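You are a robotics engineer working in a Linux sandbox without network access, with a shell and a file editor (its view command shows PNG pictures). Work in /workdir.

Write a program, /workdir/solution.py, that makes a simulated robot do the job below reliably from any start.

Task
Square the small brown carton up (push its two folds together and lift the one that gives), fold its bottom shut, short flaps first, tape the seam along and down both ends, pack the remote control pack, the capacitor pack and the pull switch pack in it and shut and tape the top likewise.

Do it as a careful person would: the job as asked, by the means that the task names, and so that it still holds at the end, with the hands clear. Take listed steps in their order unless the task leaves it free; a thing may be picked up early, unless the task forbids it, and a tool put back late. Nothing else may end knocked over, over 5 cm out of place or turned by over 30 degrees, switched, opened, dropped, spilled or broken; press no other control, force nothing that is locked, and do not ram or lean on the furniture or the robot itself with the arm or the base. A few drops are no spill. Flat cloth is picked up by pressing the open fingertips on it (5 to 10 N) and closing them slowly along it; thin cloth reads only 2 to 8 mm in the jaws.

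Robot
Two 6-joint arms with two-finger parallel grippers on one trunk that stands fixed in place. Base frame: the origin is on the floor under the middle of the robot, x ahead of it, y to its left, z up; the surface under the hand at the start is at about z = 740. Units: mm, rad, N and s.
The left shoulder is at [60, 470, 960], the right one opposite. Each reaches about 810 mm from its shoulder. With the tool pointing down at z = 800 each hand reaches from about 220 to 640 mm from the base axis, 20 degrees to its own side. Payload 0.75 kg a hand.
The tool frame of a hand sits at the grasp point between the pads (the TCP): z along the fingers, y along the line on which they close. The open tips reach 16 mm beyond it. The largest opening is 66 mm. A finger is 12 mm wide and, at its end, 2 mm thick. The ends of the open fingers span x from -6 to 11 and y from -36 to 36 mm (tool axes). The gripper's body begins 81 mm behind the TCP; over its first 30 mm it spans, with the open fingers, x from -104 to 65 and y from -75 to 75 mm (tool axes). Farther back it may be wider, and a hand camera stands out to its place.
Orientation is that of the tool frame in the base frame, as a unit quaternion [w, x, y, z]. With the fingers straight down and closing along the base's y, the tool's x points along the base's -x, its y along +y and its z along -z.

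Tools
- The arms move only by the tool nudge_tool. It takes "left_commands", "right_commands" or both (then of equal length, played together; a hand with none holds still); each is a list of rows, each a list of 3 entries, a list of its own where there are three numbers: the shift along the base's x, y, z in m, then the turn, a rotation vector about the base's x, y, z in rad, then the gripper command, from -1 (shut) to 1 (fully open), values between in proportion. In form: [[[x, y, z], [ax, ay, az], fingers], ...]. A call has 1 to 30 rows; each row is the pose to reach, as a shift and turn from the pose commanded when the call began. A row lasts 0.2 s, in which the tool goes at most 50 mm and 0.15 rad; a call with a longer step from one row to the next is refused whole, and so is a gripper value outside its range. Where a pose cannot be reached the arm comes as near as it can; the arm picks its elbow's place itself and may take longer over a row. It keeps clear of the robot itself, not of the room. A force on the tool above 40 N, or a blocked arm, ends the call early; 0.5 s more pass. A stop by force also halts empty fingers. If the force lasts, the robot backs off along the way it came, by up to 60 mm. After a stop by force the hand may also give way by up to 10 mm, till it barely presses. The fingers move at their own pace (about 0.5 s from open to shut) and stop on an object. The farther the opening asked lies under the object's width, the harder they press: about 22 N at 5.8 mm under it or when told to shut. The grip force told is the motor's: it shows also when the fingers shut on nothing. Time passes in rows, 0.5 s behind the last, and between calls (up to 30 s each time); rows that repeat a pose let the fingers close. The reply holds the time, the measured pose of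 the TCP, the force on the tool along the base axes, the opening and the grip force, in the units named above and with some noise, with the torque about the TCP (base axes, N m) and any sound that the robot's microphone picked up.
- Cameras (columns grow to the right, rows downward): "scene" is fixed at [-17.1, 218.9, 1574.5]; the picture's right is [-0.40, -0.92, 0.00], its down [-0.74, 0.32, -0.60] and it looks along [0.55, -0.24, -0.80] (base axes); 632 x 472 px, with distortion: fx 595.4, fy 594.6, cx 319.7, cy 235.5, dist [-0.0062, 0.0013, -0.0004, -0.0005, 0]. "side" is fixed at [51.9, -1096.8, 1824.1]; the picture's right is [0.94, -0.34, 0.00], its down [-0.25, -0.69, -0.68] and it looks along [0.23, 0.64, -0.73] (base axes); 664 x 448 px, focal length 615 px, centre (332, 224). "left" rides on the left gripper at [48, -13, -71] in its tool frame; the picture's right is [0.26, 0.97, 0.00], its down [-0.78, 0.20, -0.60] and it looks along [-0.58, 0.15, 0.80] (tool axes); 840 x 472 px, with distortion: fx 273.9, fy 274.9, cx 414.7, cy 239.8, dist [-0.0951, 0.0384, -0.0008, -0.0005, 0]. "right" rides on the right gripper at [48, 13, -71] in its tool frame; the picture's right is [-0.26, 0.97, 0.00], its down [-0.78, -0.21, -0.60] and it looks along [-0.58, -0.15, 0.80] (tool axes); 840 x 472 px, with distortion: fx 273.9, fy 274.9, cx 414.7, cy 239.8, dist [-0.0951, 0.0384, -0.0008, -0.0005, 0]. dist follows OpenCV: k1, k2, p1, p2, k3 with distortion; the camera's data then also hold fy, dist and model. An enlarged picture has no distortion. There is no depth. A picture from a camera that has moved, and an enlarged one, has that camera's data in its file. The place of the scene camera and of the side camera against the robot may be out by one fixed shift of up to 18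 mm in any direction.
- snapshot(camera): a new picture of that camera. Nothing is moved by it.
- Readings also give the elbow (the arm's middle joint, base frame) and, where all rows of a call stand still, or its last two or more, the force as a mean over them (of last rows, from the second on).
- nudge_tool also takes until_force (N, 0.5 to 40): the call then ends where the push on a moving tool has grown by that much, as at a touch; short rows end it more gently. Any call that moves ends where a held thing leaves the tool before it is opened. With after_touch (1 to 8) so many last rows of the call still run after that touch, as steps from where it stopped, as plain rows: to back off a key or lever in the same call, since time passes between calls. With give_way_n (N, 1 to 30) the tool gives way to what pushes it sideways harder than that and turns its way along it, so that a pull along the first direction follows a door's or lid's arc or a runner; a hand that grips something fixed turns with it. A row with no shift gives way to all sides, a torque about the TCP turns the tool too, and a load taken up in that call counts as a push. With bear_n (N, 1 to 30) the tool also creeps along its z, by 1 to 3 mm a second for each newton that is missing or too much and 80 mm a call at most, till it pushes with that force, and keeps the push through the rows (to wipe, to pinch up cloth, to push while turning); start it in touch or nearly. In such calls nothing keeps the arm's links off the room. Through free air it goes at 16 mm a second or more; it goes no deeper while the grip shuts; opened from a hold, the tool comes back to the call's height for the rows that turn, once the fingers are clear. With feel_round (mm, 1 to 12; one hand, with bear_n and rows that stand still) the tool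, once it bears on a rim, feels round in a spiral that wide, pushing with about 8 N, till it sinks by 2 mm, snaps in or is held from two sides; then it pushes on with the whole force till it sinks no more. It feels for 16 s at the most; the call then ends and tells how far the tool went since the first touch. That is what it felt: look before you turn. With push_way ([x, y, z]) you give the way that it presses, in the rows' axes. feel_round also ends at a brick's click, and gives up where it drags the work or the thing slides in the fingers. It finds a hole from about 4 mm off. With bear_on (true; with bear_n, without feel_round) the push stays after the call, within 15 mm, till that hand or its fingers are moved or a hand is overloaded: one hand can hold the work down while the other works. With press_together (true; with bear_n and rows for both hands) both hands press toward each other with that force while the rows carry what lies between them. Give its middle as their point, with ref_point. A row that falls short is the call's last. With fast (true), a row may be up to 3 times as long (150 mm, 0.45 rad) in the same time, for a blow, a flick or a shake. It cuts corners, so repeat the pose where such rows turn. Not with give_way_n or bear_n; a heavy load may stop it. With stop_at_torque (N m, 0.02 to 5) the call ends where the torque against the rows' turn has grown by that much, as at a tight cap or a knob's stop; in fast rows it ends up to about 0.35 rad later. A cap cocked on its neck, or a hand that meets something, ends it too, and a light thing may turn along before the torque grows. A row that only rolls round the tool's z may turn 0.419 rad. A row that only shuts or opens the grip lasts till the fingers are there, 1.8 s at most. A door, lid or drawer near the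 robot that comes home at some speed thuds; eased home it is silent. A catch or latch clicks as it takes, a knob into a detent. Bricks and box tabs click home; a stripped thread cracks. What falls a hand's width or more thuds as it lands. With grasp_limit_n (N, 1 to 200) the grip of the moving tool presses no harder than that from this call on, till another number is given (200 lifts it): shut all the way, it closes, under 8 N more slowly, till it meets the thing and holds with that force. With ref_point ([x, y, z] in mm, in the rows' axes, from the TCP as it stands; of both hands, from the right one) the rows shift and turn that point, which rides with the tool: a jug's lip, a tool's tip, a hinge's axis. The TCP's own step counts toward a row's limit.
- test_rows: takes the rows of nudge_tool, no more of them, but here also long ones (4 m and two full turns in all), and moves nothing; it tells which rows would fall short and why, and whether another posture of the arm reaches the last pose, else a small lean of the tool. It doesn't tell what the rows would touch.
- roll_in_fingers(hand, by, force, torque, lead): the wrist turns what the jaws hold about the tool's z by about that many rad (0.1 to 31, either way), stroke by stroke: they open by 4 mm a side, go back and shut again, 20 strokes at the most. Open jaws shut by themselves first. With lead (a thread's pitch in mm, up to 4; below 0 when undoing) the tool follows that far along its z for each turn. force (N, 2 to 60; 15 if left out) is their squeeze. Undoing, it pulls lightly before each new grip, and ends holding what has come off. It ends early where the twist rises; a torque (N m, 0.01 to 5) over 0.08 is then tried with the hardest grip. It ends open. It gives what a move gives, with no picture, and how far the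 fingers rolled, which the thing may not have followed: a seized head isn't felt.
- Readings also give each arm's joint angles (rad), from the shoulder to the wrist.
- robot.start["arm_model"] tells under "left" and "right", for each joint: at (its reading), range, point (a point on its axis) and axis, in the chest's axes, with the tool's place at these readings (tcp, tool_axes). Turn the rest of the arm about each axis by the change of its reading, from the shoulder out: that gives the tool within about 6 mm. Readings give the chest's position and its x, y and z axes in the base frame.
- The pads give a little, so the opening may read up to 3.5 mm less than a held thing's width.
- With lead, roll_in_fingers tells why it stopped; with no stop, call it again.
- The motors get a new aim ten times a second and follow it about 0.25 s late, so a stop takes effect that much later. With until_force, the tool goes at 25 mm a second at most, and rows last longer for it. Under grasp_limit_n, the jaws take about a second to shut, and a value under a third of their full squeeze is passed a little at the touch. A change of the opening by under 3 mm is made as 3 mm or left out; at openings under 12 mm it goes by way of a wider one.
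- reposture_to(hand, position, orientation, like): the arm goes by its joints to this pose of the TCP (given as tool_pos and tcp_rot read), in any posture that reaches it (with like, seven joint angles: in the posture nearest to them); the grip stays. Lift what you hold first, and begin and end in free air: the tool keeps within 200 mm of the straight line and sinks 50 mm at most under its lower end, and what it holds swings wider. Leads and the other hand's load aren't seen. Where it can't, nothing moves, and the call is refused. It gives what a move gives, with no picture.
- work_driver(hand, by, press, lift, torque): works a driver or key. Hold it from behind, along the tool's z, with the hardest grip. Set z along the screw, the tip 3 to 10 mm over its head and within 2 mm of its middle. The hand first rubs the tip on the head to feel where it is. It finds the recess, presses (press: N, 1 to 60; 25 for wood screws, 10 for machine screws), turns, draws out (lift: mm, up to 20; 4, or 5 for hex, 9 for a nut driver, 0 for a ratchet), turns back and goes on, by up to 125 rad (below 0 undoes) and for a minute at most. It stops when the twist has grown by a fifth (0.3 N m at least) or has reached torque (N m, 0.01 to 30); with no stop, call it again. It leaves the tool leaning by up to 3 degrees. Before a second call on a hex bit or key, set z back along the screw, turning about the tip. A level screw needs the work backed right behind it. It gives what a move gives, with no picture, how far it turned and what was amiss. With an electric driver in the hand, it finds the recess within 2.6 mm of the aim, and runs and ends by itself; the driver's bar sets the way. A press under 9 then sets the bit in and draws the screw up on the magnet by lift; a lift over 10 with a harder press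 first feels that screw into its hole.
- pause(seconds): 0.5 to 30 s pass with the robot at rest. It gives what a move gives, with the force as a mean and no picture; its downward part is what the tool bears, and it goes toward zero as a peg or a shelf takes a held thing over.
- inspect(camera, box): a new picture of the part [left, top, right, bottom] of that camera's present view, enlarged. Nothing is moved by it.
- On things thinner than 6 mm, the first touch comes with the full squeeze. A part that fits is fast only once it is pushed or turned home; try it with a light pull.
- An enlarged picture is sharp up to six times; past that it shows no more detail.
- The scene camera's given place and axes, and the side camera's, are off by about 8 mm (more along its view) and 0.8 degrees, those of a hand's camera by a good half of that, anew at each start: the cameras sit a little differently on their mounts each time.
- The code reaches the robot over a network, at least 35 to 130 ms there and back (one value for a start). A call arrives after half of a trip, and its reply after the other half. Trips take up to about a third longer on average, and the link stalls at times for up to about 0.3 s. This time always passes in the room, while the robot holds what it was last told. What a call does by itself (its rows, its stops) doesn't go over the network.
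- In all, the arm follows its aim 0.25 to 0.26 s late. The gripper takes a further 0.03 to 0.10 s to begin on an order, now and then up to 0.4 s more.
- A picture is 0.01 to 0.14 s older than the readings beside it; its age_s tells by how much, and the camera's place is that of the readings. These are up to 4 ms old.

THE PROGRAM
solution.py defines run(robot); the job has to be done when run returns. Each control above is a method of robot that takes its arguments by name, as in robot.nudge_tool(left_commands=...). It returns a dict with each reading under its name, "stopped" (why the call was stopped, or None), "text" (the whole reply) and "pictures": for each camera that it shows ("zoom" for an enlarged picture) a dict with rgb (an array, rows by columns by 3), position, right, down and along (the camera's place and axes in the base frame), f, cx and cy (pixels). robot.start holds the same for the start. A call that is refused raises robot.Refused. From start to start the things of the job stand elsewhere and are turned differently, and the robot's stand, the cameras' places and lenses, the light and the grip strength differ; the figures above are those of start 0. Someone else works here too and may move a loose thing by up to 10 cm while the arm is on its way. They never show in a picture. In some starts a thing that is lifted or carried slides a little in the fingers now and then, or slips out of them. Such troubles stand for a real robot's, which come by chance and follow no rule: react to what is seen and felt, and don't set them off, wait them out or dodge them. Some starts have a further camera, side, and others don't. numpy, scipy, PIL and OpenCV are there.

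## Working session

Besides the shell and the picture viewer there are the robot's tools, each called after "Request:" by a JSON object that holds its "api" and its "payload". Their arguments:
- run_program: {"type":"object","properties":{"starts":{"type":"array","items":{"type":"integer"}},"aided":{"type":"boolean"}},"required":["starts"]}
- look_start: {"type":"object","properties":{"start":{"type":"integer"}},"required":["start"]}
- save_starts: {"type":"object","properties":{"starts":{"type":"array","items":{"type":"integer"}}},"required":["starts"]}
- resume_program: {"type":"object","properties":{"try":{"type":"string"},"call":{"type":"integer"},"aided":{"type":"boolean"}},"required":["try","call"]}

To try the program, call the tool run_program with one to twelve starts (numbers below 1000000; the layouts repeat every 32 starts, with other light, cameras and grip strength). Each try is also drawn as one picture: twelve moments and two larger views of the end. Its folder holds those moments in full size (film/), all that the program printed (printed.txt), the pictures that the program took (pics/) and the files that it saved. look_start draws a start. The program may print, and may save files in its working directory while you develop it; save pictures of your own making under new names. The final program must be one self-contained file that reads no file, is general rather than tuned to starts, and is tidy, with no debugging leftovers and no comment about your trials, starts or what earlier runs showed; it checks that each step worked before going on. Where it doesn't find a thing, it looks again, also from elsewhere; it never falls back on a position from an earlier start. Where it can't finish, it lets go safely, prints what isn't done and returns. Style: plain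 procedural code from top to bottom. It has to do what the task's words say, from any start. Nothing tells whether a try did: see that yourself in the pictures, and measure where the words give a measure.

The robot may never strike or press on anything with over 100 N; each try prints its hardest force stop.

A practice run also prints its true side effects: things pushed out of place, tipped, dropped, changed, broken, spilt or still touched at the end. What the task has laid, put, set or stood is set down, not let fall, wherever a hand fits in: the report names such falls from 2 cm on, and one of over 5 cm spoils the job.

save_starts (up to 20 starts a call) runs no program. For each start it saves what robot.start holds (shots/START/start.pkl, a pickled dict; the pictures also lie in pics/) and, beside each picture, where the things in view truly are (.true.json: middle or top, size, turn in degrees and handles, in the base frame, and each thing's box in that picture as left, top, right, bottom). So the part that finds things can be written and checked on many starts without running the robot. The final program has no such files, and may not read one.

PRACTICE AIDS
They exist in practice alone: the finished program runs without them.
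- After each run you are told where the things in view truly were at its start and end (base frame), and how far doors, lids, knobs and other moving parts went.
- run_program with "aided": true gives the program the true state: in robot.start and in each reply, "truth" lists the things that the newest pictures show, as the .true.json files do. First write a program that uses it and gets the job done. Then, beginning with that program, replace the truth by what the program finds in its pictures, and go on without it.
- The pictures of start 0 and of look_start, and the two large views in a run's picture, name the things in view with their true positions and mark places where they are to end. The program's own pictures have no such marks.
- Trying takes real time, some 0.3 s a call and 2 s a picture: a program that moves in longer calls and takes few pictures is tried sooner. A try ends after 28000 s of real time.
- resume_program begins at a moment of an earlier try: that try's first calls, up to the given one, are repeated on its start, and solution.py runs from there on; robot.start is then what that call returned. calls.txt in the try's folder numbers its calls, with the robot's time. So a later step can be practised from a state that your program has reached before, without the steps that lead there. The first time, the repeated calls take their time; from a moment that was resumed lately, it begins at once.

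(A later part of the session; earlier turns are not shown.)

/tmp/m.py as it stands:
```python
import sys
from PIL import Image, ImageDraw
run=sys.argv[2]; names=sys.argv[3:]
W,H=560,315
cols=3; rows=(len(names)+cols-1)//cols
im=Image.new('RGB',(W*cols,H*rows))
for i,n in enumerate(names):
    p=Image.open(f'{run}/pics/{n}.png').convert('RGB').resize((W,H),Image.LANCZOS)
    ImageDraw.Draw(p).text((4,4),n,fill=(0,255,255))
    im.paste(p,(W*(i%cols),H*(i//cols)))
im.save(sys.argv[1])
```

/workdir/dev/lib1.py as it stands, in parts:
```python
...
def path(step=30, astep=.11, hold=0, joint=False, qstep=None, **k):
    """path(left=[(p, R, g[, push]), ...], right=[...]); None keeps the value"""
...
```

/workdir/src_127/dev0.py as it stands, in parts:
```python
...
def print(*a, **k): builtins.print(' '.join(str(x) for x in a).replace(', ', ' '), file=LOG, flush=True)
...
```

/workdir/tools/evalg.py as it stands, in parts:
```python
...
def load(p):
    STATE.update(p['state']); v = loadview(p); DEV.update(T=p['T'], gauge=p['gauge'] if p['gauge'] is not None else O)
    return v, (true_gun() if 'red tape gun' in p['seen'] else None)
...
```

```bash
cd /workdir; cmp solution.py final_127.py && echo same; wc -c runs/128_*/printed.txt; python tools/tapepics.py /tmp/t1.png runs/128_start{224,225,226,227}; python tools/tapepics.py /tmp/t2.png runs/128_start{228,231,232,233}; python tools/tapepics.py /tmp/t3.png runs/128_start{234,235,236}; python - <<'EOF'
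import json,glob,os
for run,lo,hi in (('128_start236',300,470),('128_start216',400,700)):
  print('\n',run)
  for f in sorted(glob.glob(f'/workdir/runs/{run}/pics/*.json'),key=lambda f:int(os.path.basename(f).split('_')[0])):
    d=json.load(open(f)); n=int(os.path.basename(f).split('_')[0])
    if lo<n<hi: print(os.path.basename(f)[:-5],*[round(x) for x in d['position']],end='; ')
EOF
```

```text
same
870 runs/128_start216/printed.txt
  0 runs/128_start224/printed.txt
  0 runs/128_start225/printed.txt
  0 runs/128_start226/printed.txt
  0 runs/128_start227/printed.txt
  0 runs/128_start228/printed.txt
  0 runs/128_start231/printed.txt
  0 runs/128_start232/printed.txt
  0 runs/128_start233/printed.txt
  0 runs/128_start234/printed.txt
  0 runs/128_start235/printed.txt
  0 runs/128_start236/printed.txt
870 total

 128_start236
315_left 332 298 1117; 318_right 327 -297 1109; 332_left 332 298 1116; 335_right 328 -297 1108; 351_left 331 298 1116; 354_right 327 -297 1109; 358_right 529 -190 880; 373_left 331 299 1117; 376_right 327 -297 1108; 378_right 303 -53 1107; 382_right 624 -373 878; 398_left 331 298 1117; 401_right 327 -298 1109; 403_right 297 -54 1107; 407_right 436 -320 883; 422_left 334 298 1116; 425_right 326 -297 1109; 427_right 290 -63 1107; 443_left 332 298 1116; 446_right 328 -297 1109; 461_left 333 299 1117; 464_right 327 -297 1109; 
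 128_start216
415_left 323 292 1116; 418_right 324 -297 1117; 433_left 324 292 1115; 436_right 324 -297 1118; 451_left 323 292 1115; 453_left 423 263 1125; 455_left 310 397 1096; 457_left 357 468 1095; 462_left 427 345 910; 469_left 427 343 1073; 472_left 144 -65 1076; 490_left 323 293 1115; 492_right 326 -297 1118; 499_left 323 292 1116; 501_right 325 -297 1117; 515_left 323 292 1116; 517_left 423 263 1125; 519_left 311 397 1096; 521_left 358 469 1094; 525_left 423 343 910; 532_left 423 345 1075; 536_left 153 -24 1074; 568_left 323 292 1115; 570_right 325 -296 1118; 577_left 324 292 1115; 579_right 324 -297 1118; 593_left 323 292 1116; 595_left 423 263 1125; 597_left 311 397 1096; 599_left 358 469 1094; 604_left 431 345 910; 610_left 430 346 1074; 613_left 142 -20 1078; 645_left 323 292 1116; 647_right 326 -297 1117; 655_left 322 292 1116; 657_right 325 -297 1117; 670_left 324 292 1115; 672_left 423 264 1124; 674_left 310 397 1096; 676_left 358 469 1095; 681_left 433 346 910; 687_left 433 347 1074; 691_left 147 -23 1077; 
```

View /tmp/t1.png

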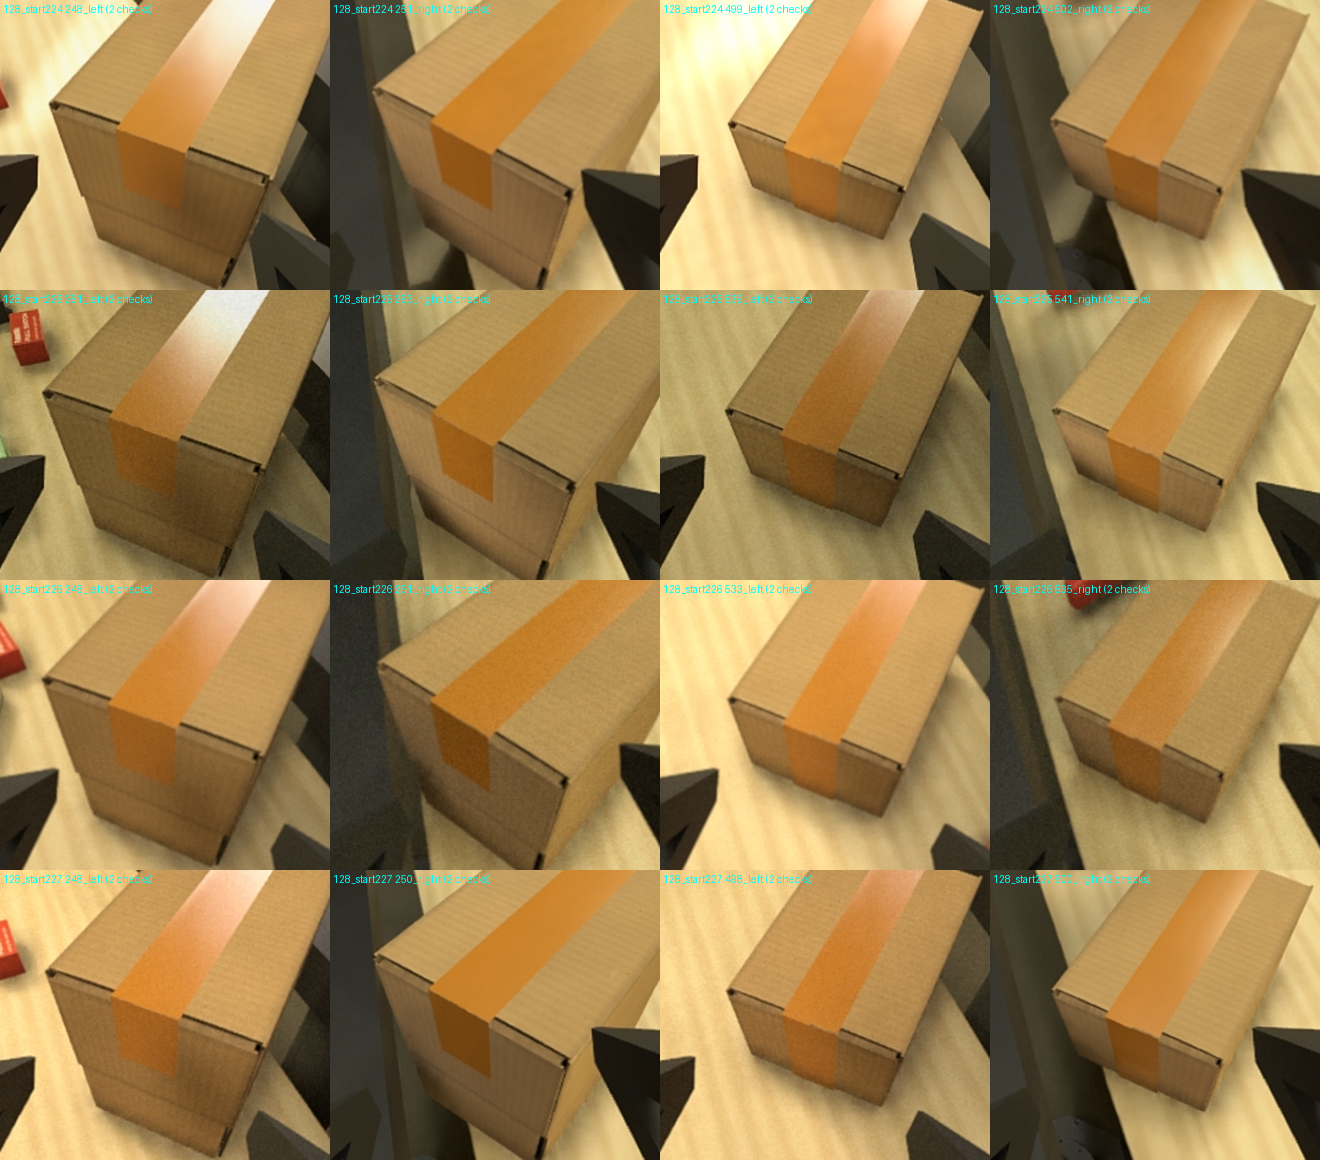

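View /tmp/t2.png

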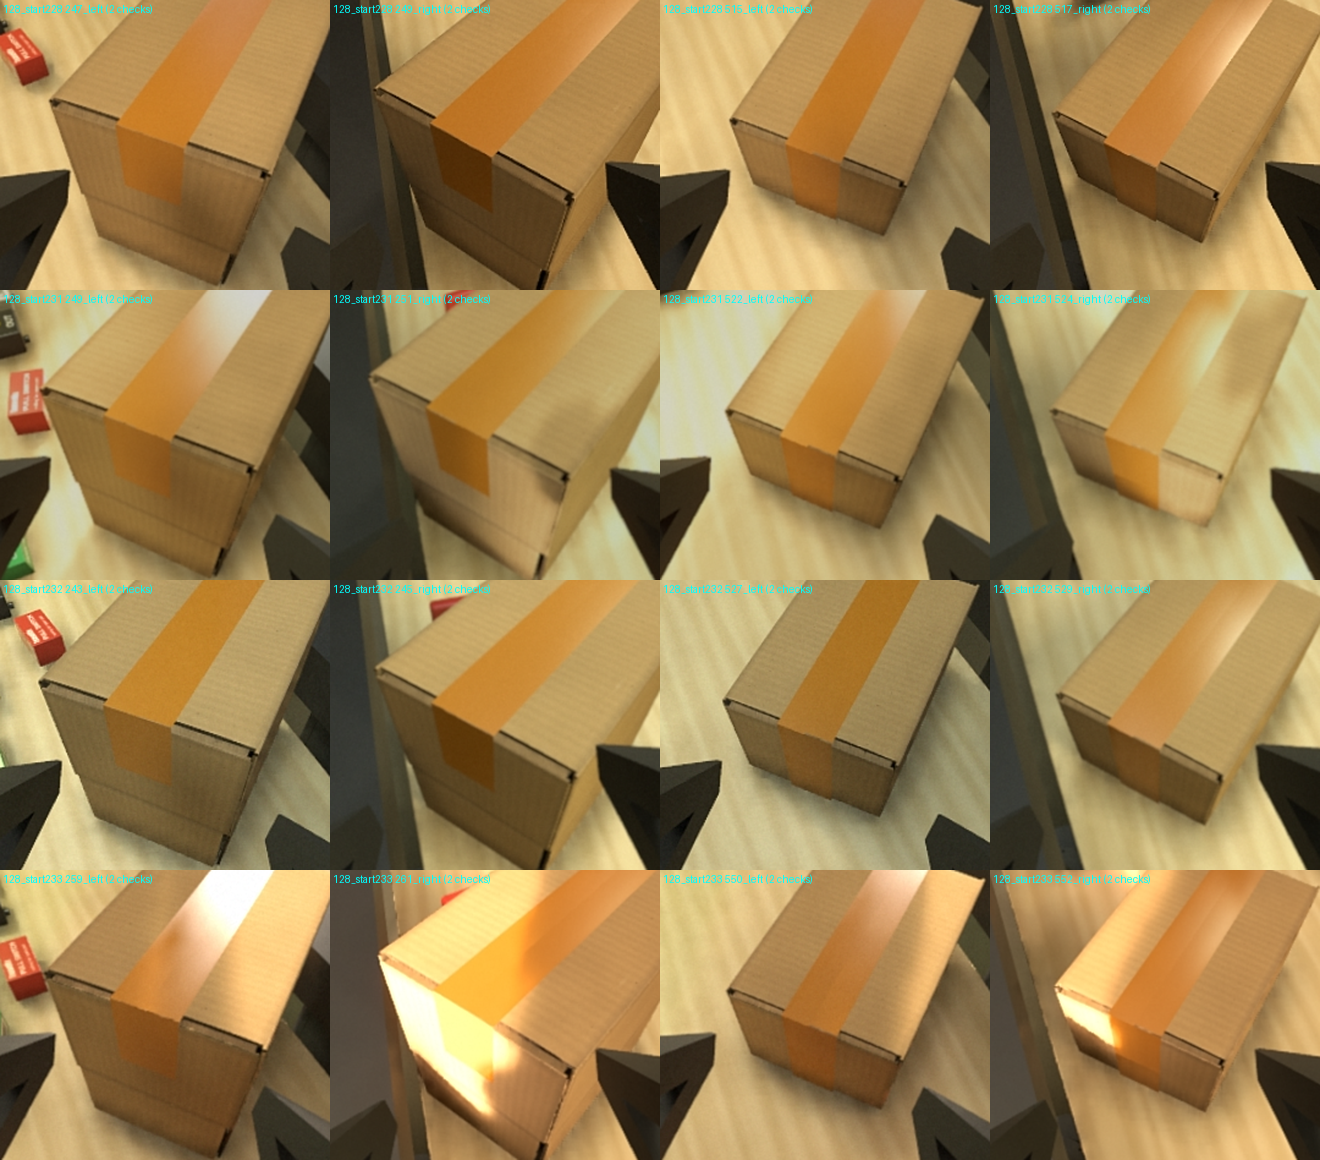

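View /tmp/t3.png

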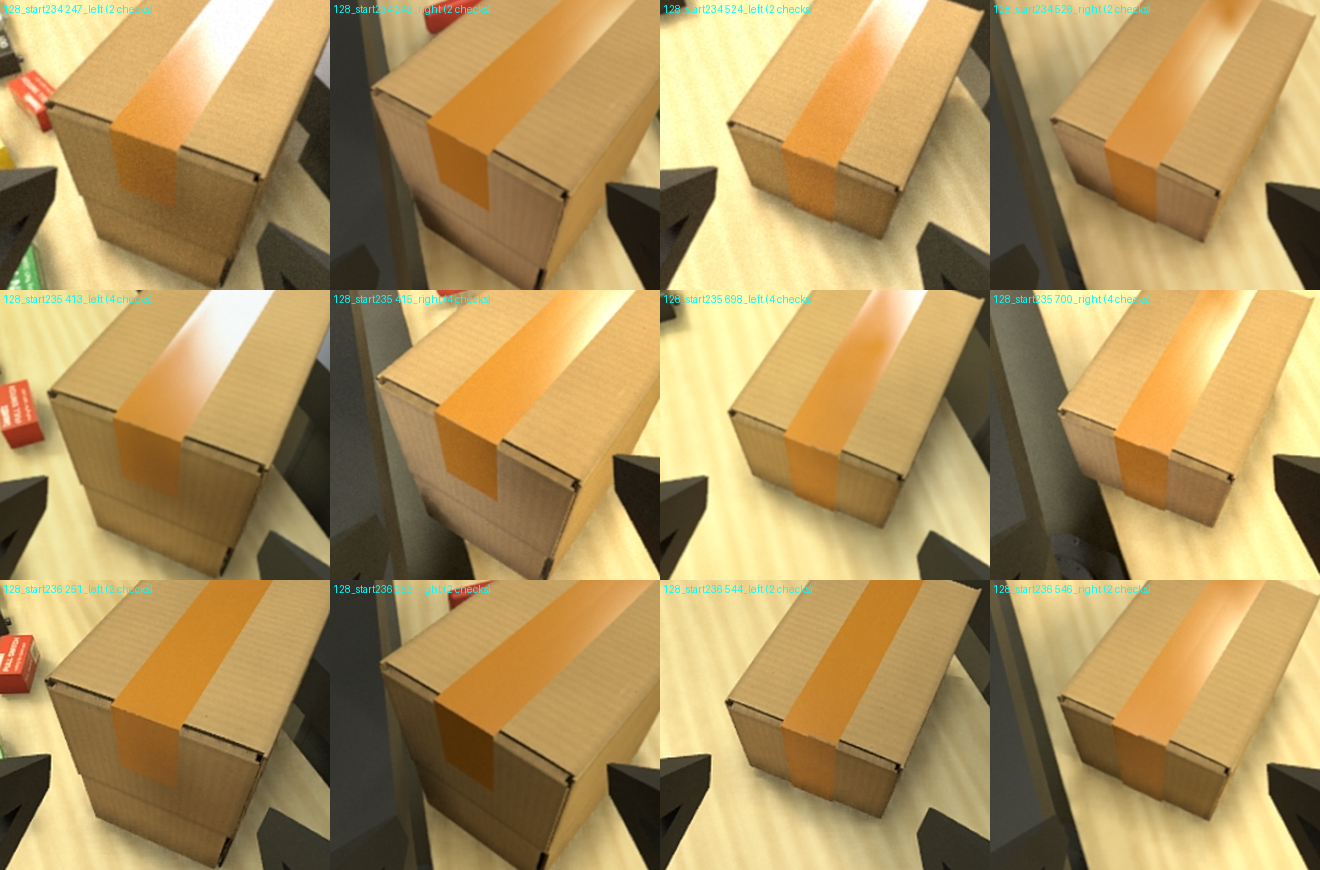

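```bash
cd /workdir; python /tmp/m.py /tmp/m1.png runs/128_start236 378_right 403_right 427_right; python /tmp/m.py /tmp/m2.png runs/128_start216 433_left 436_right 451_left 472_left 490_left 492_right; python -c "
from PIL import Image
a,b=Image.open('/tmp/m1.png'),Image.open('/tmp/m2.png'); im=Image.new('RGB',(1680,945)); im.paste(a,(0,0)); im.paste(b,(0,315)); im.resize((1400,788)).save('/tmp/m.png')"
```

```text
(no output)
```

View /tmp/m.png

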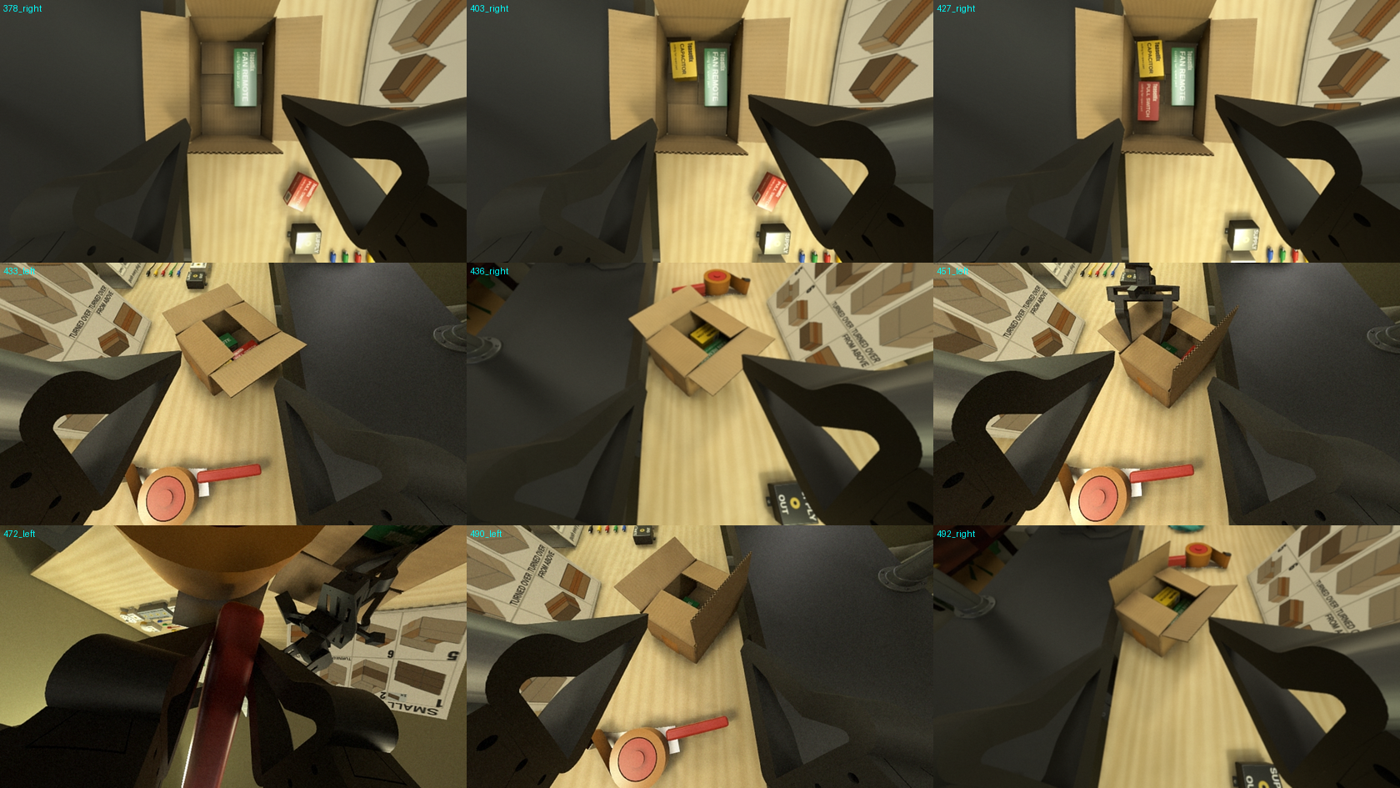

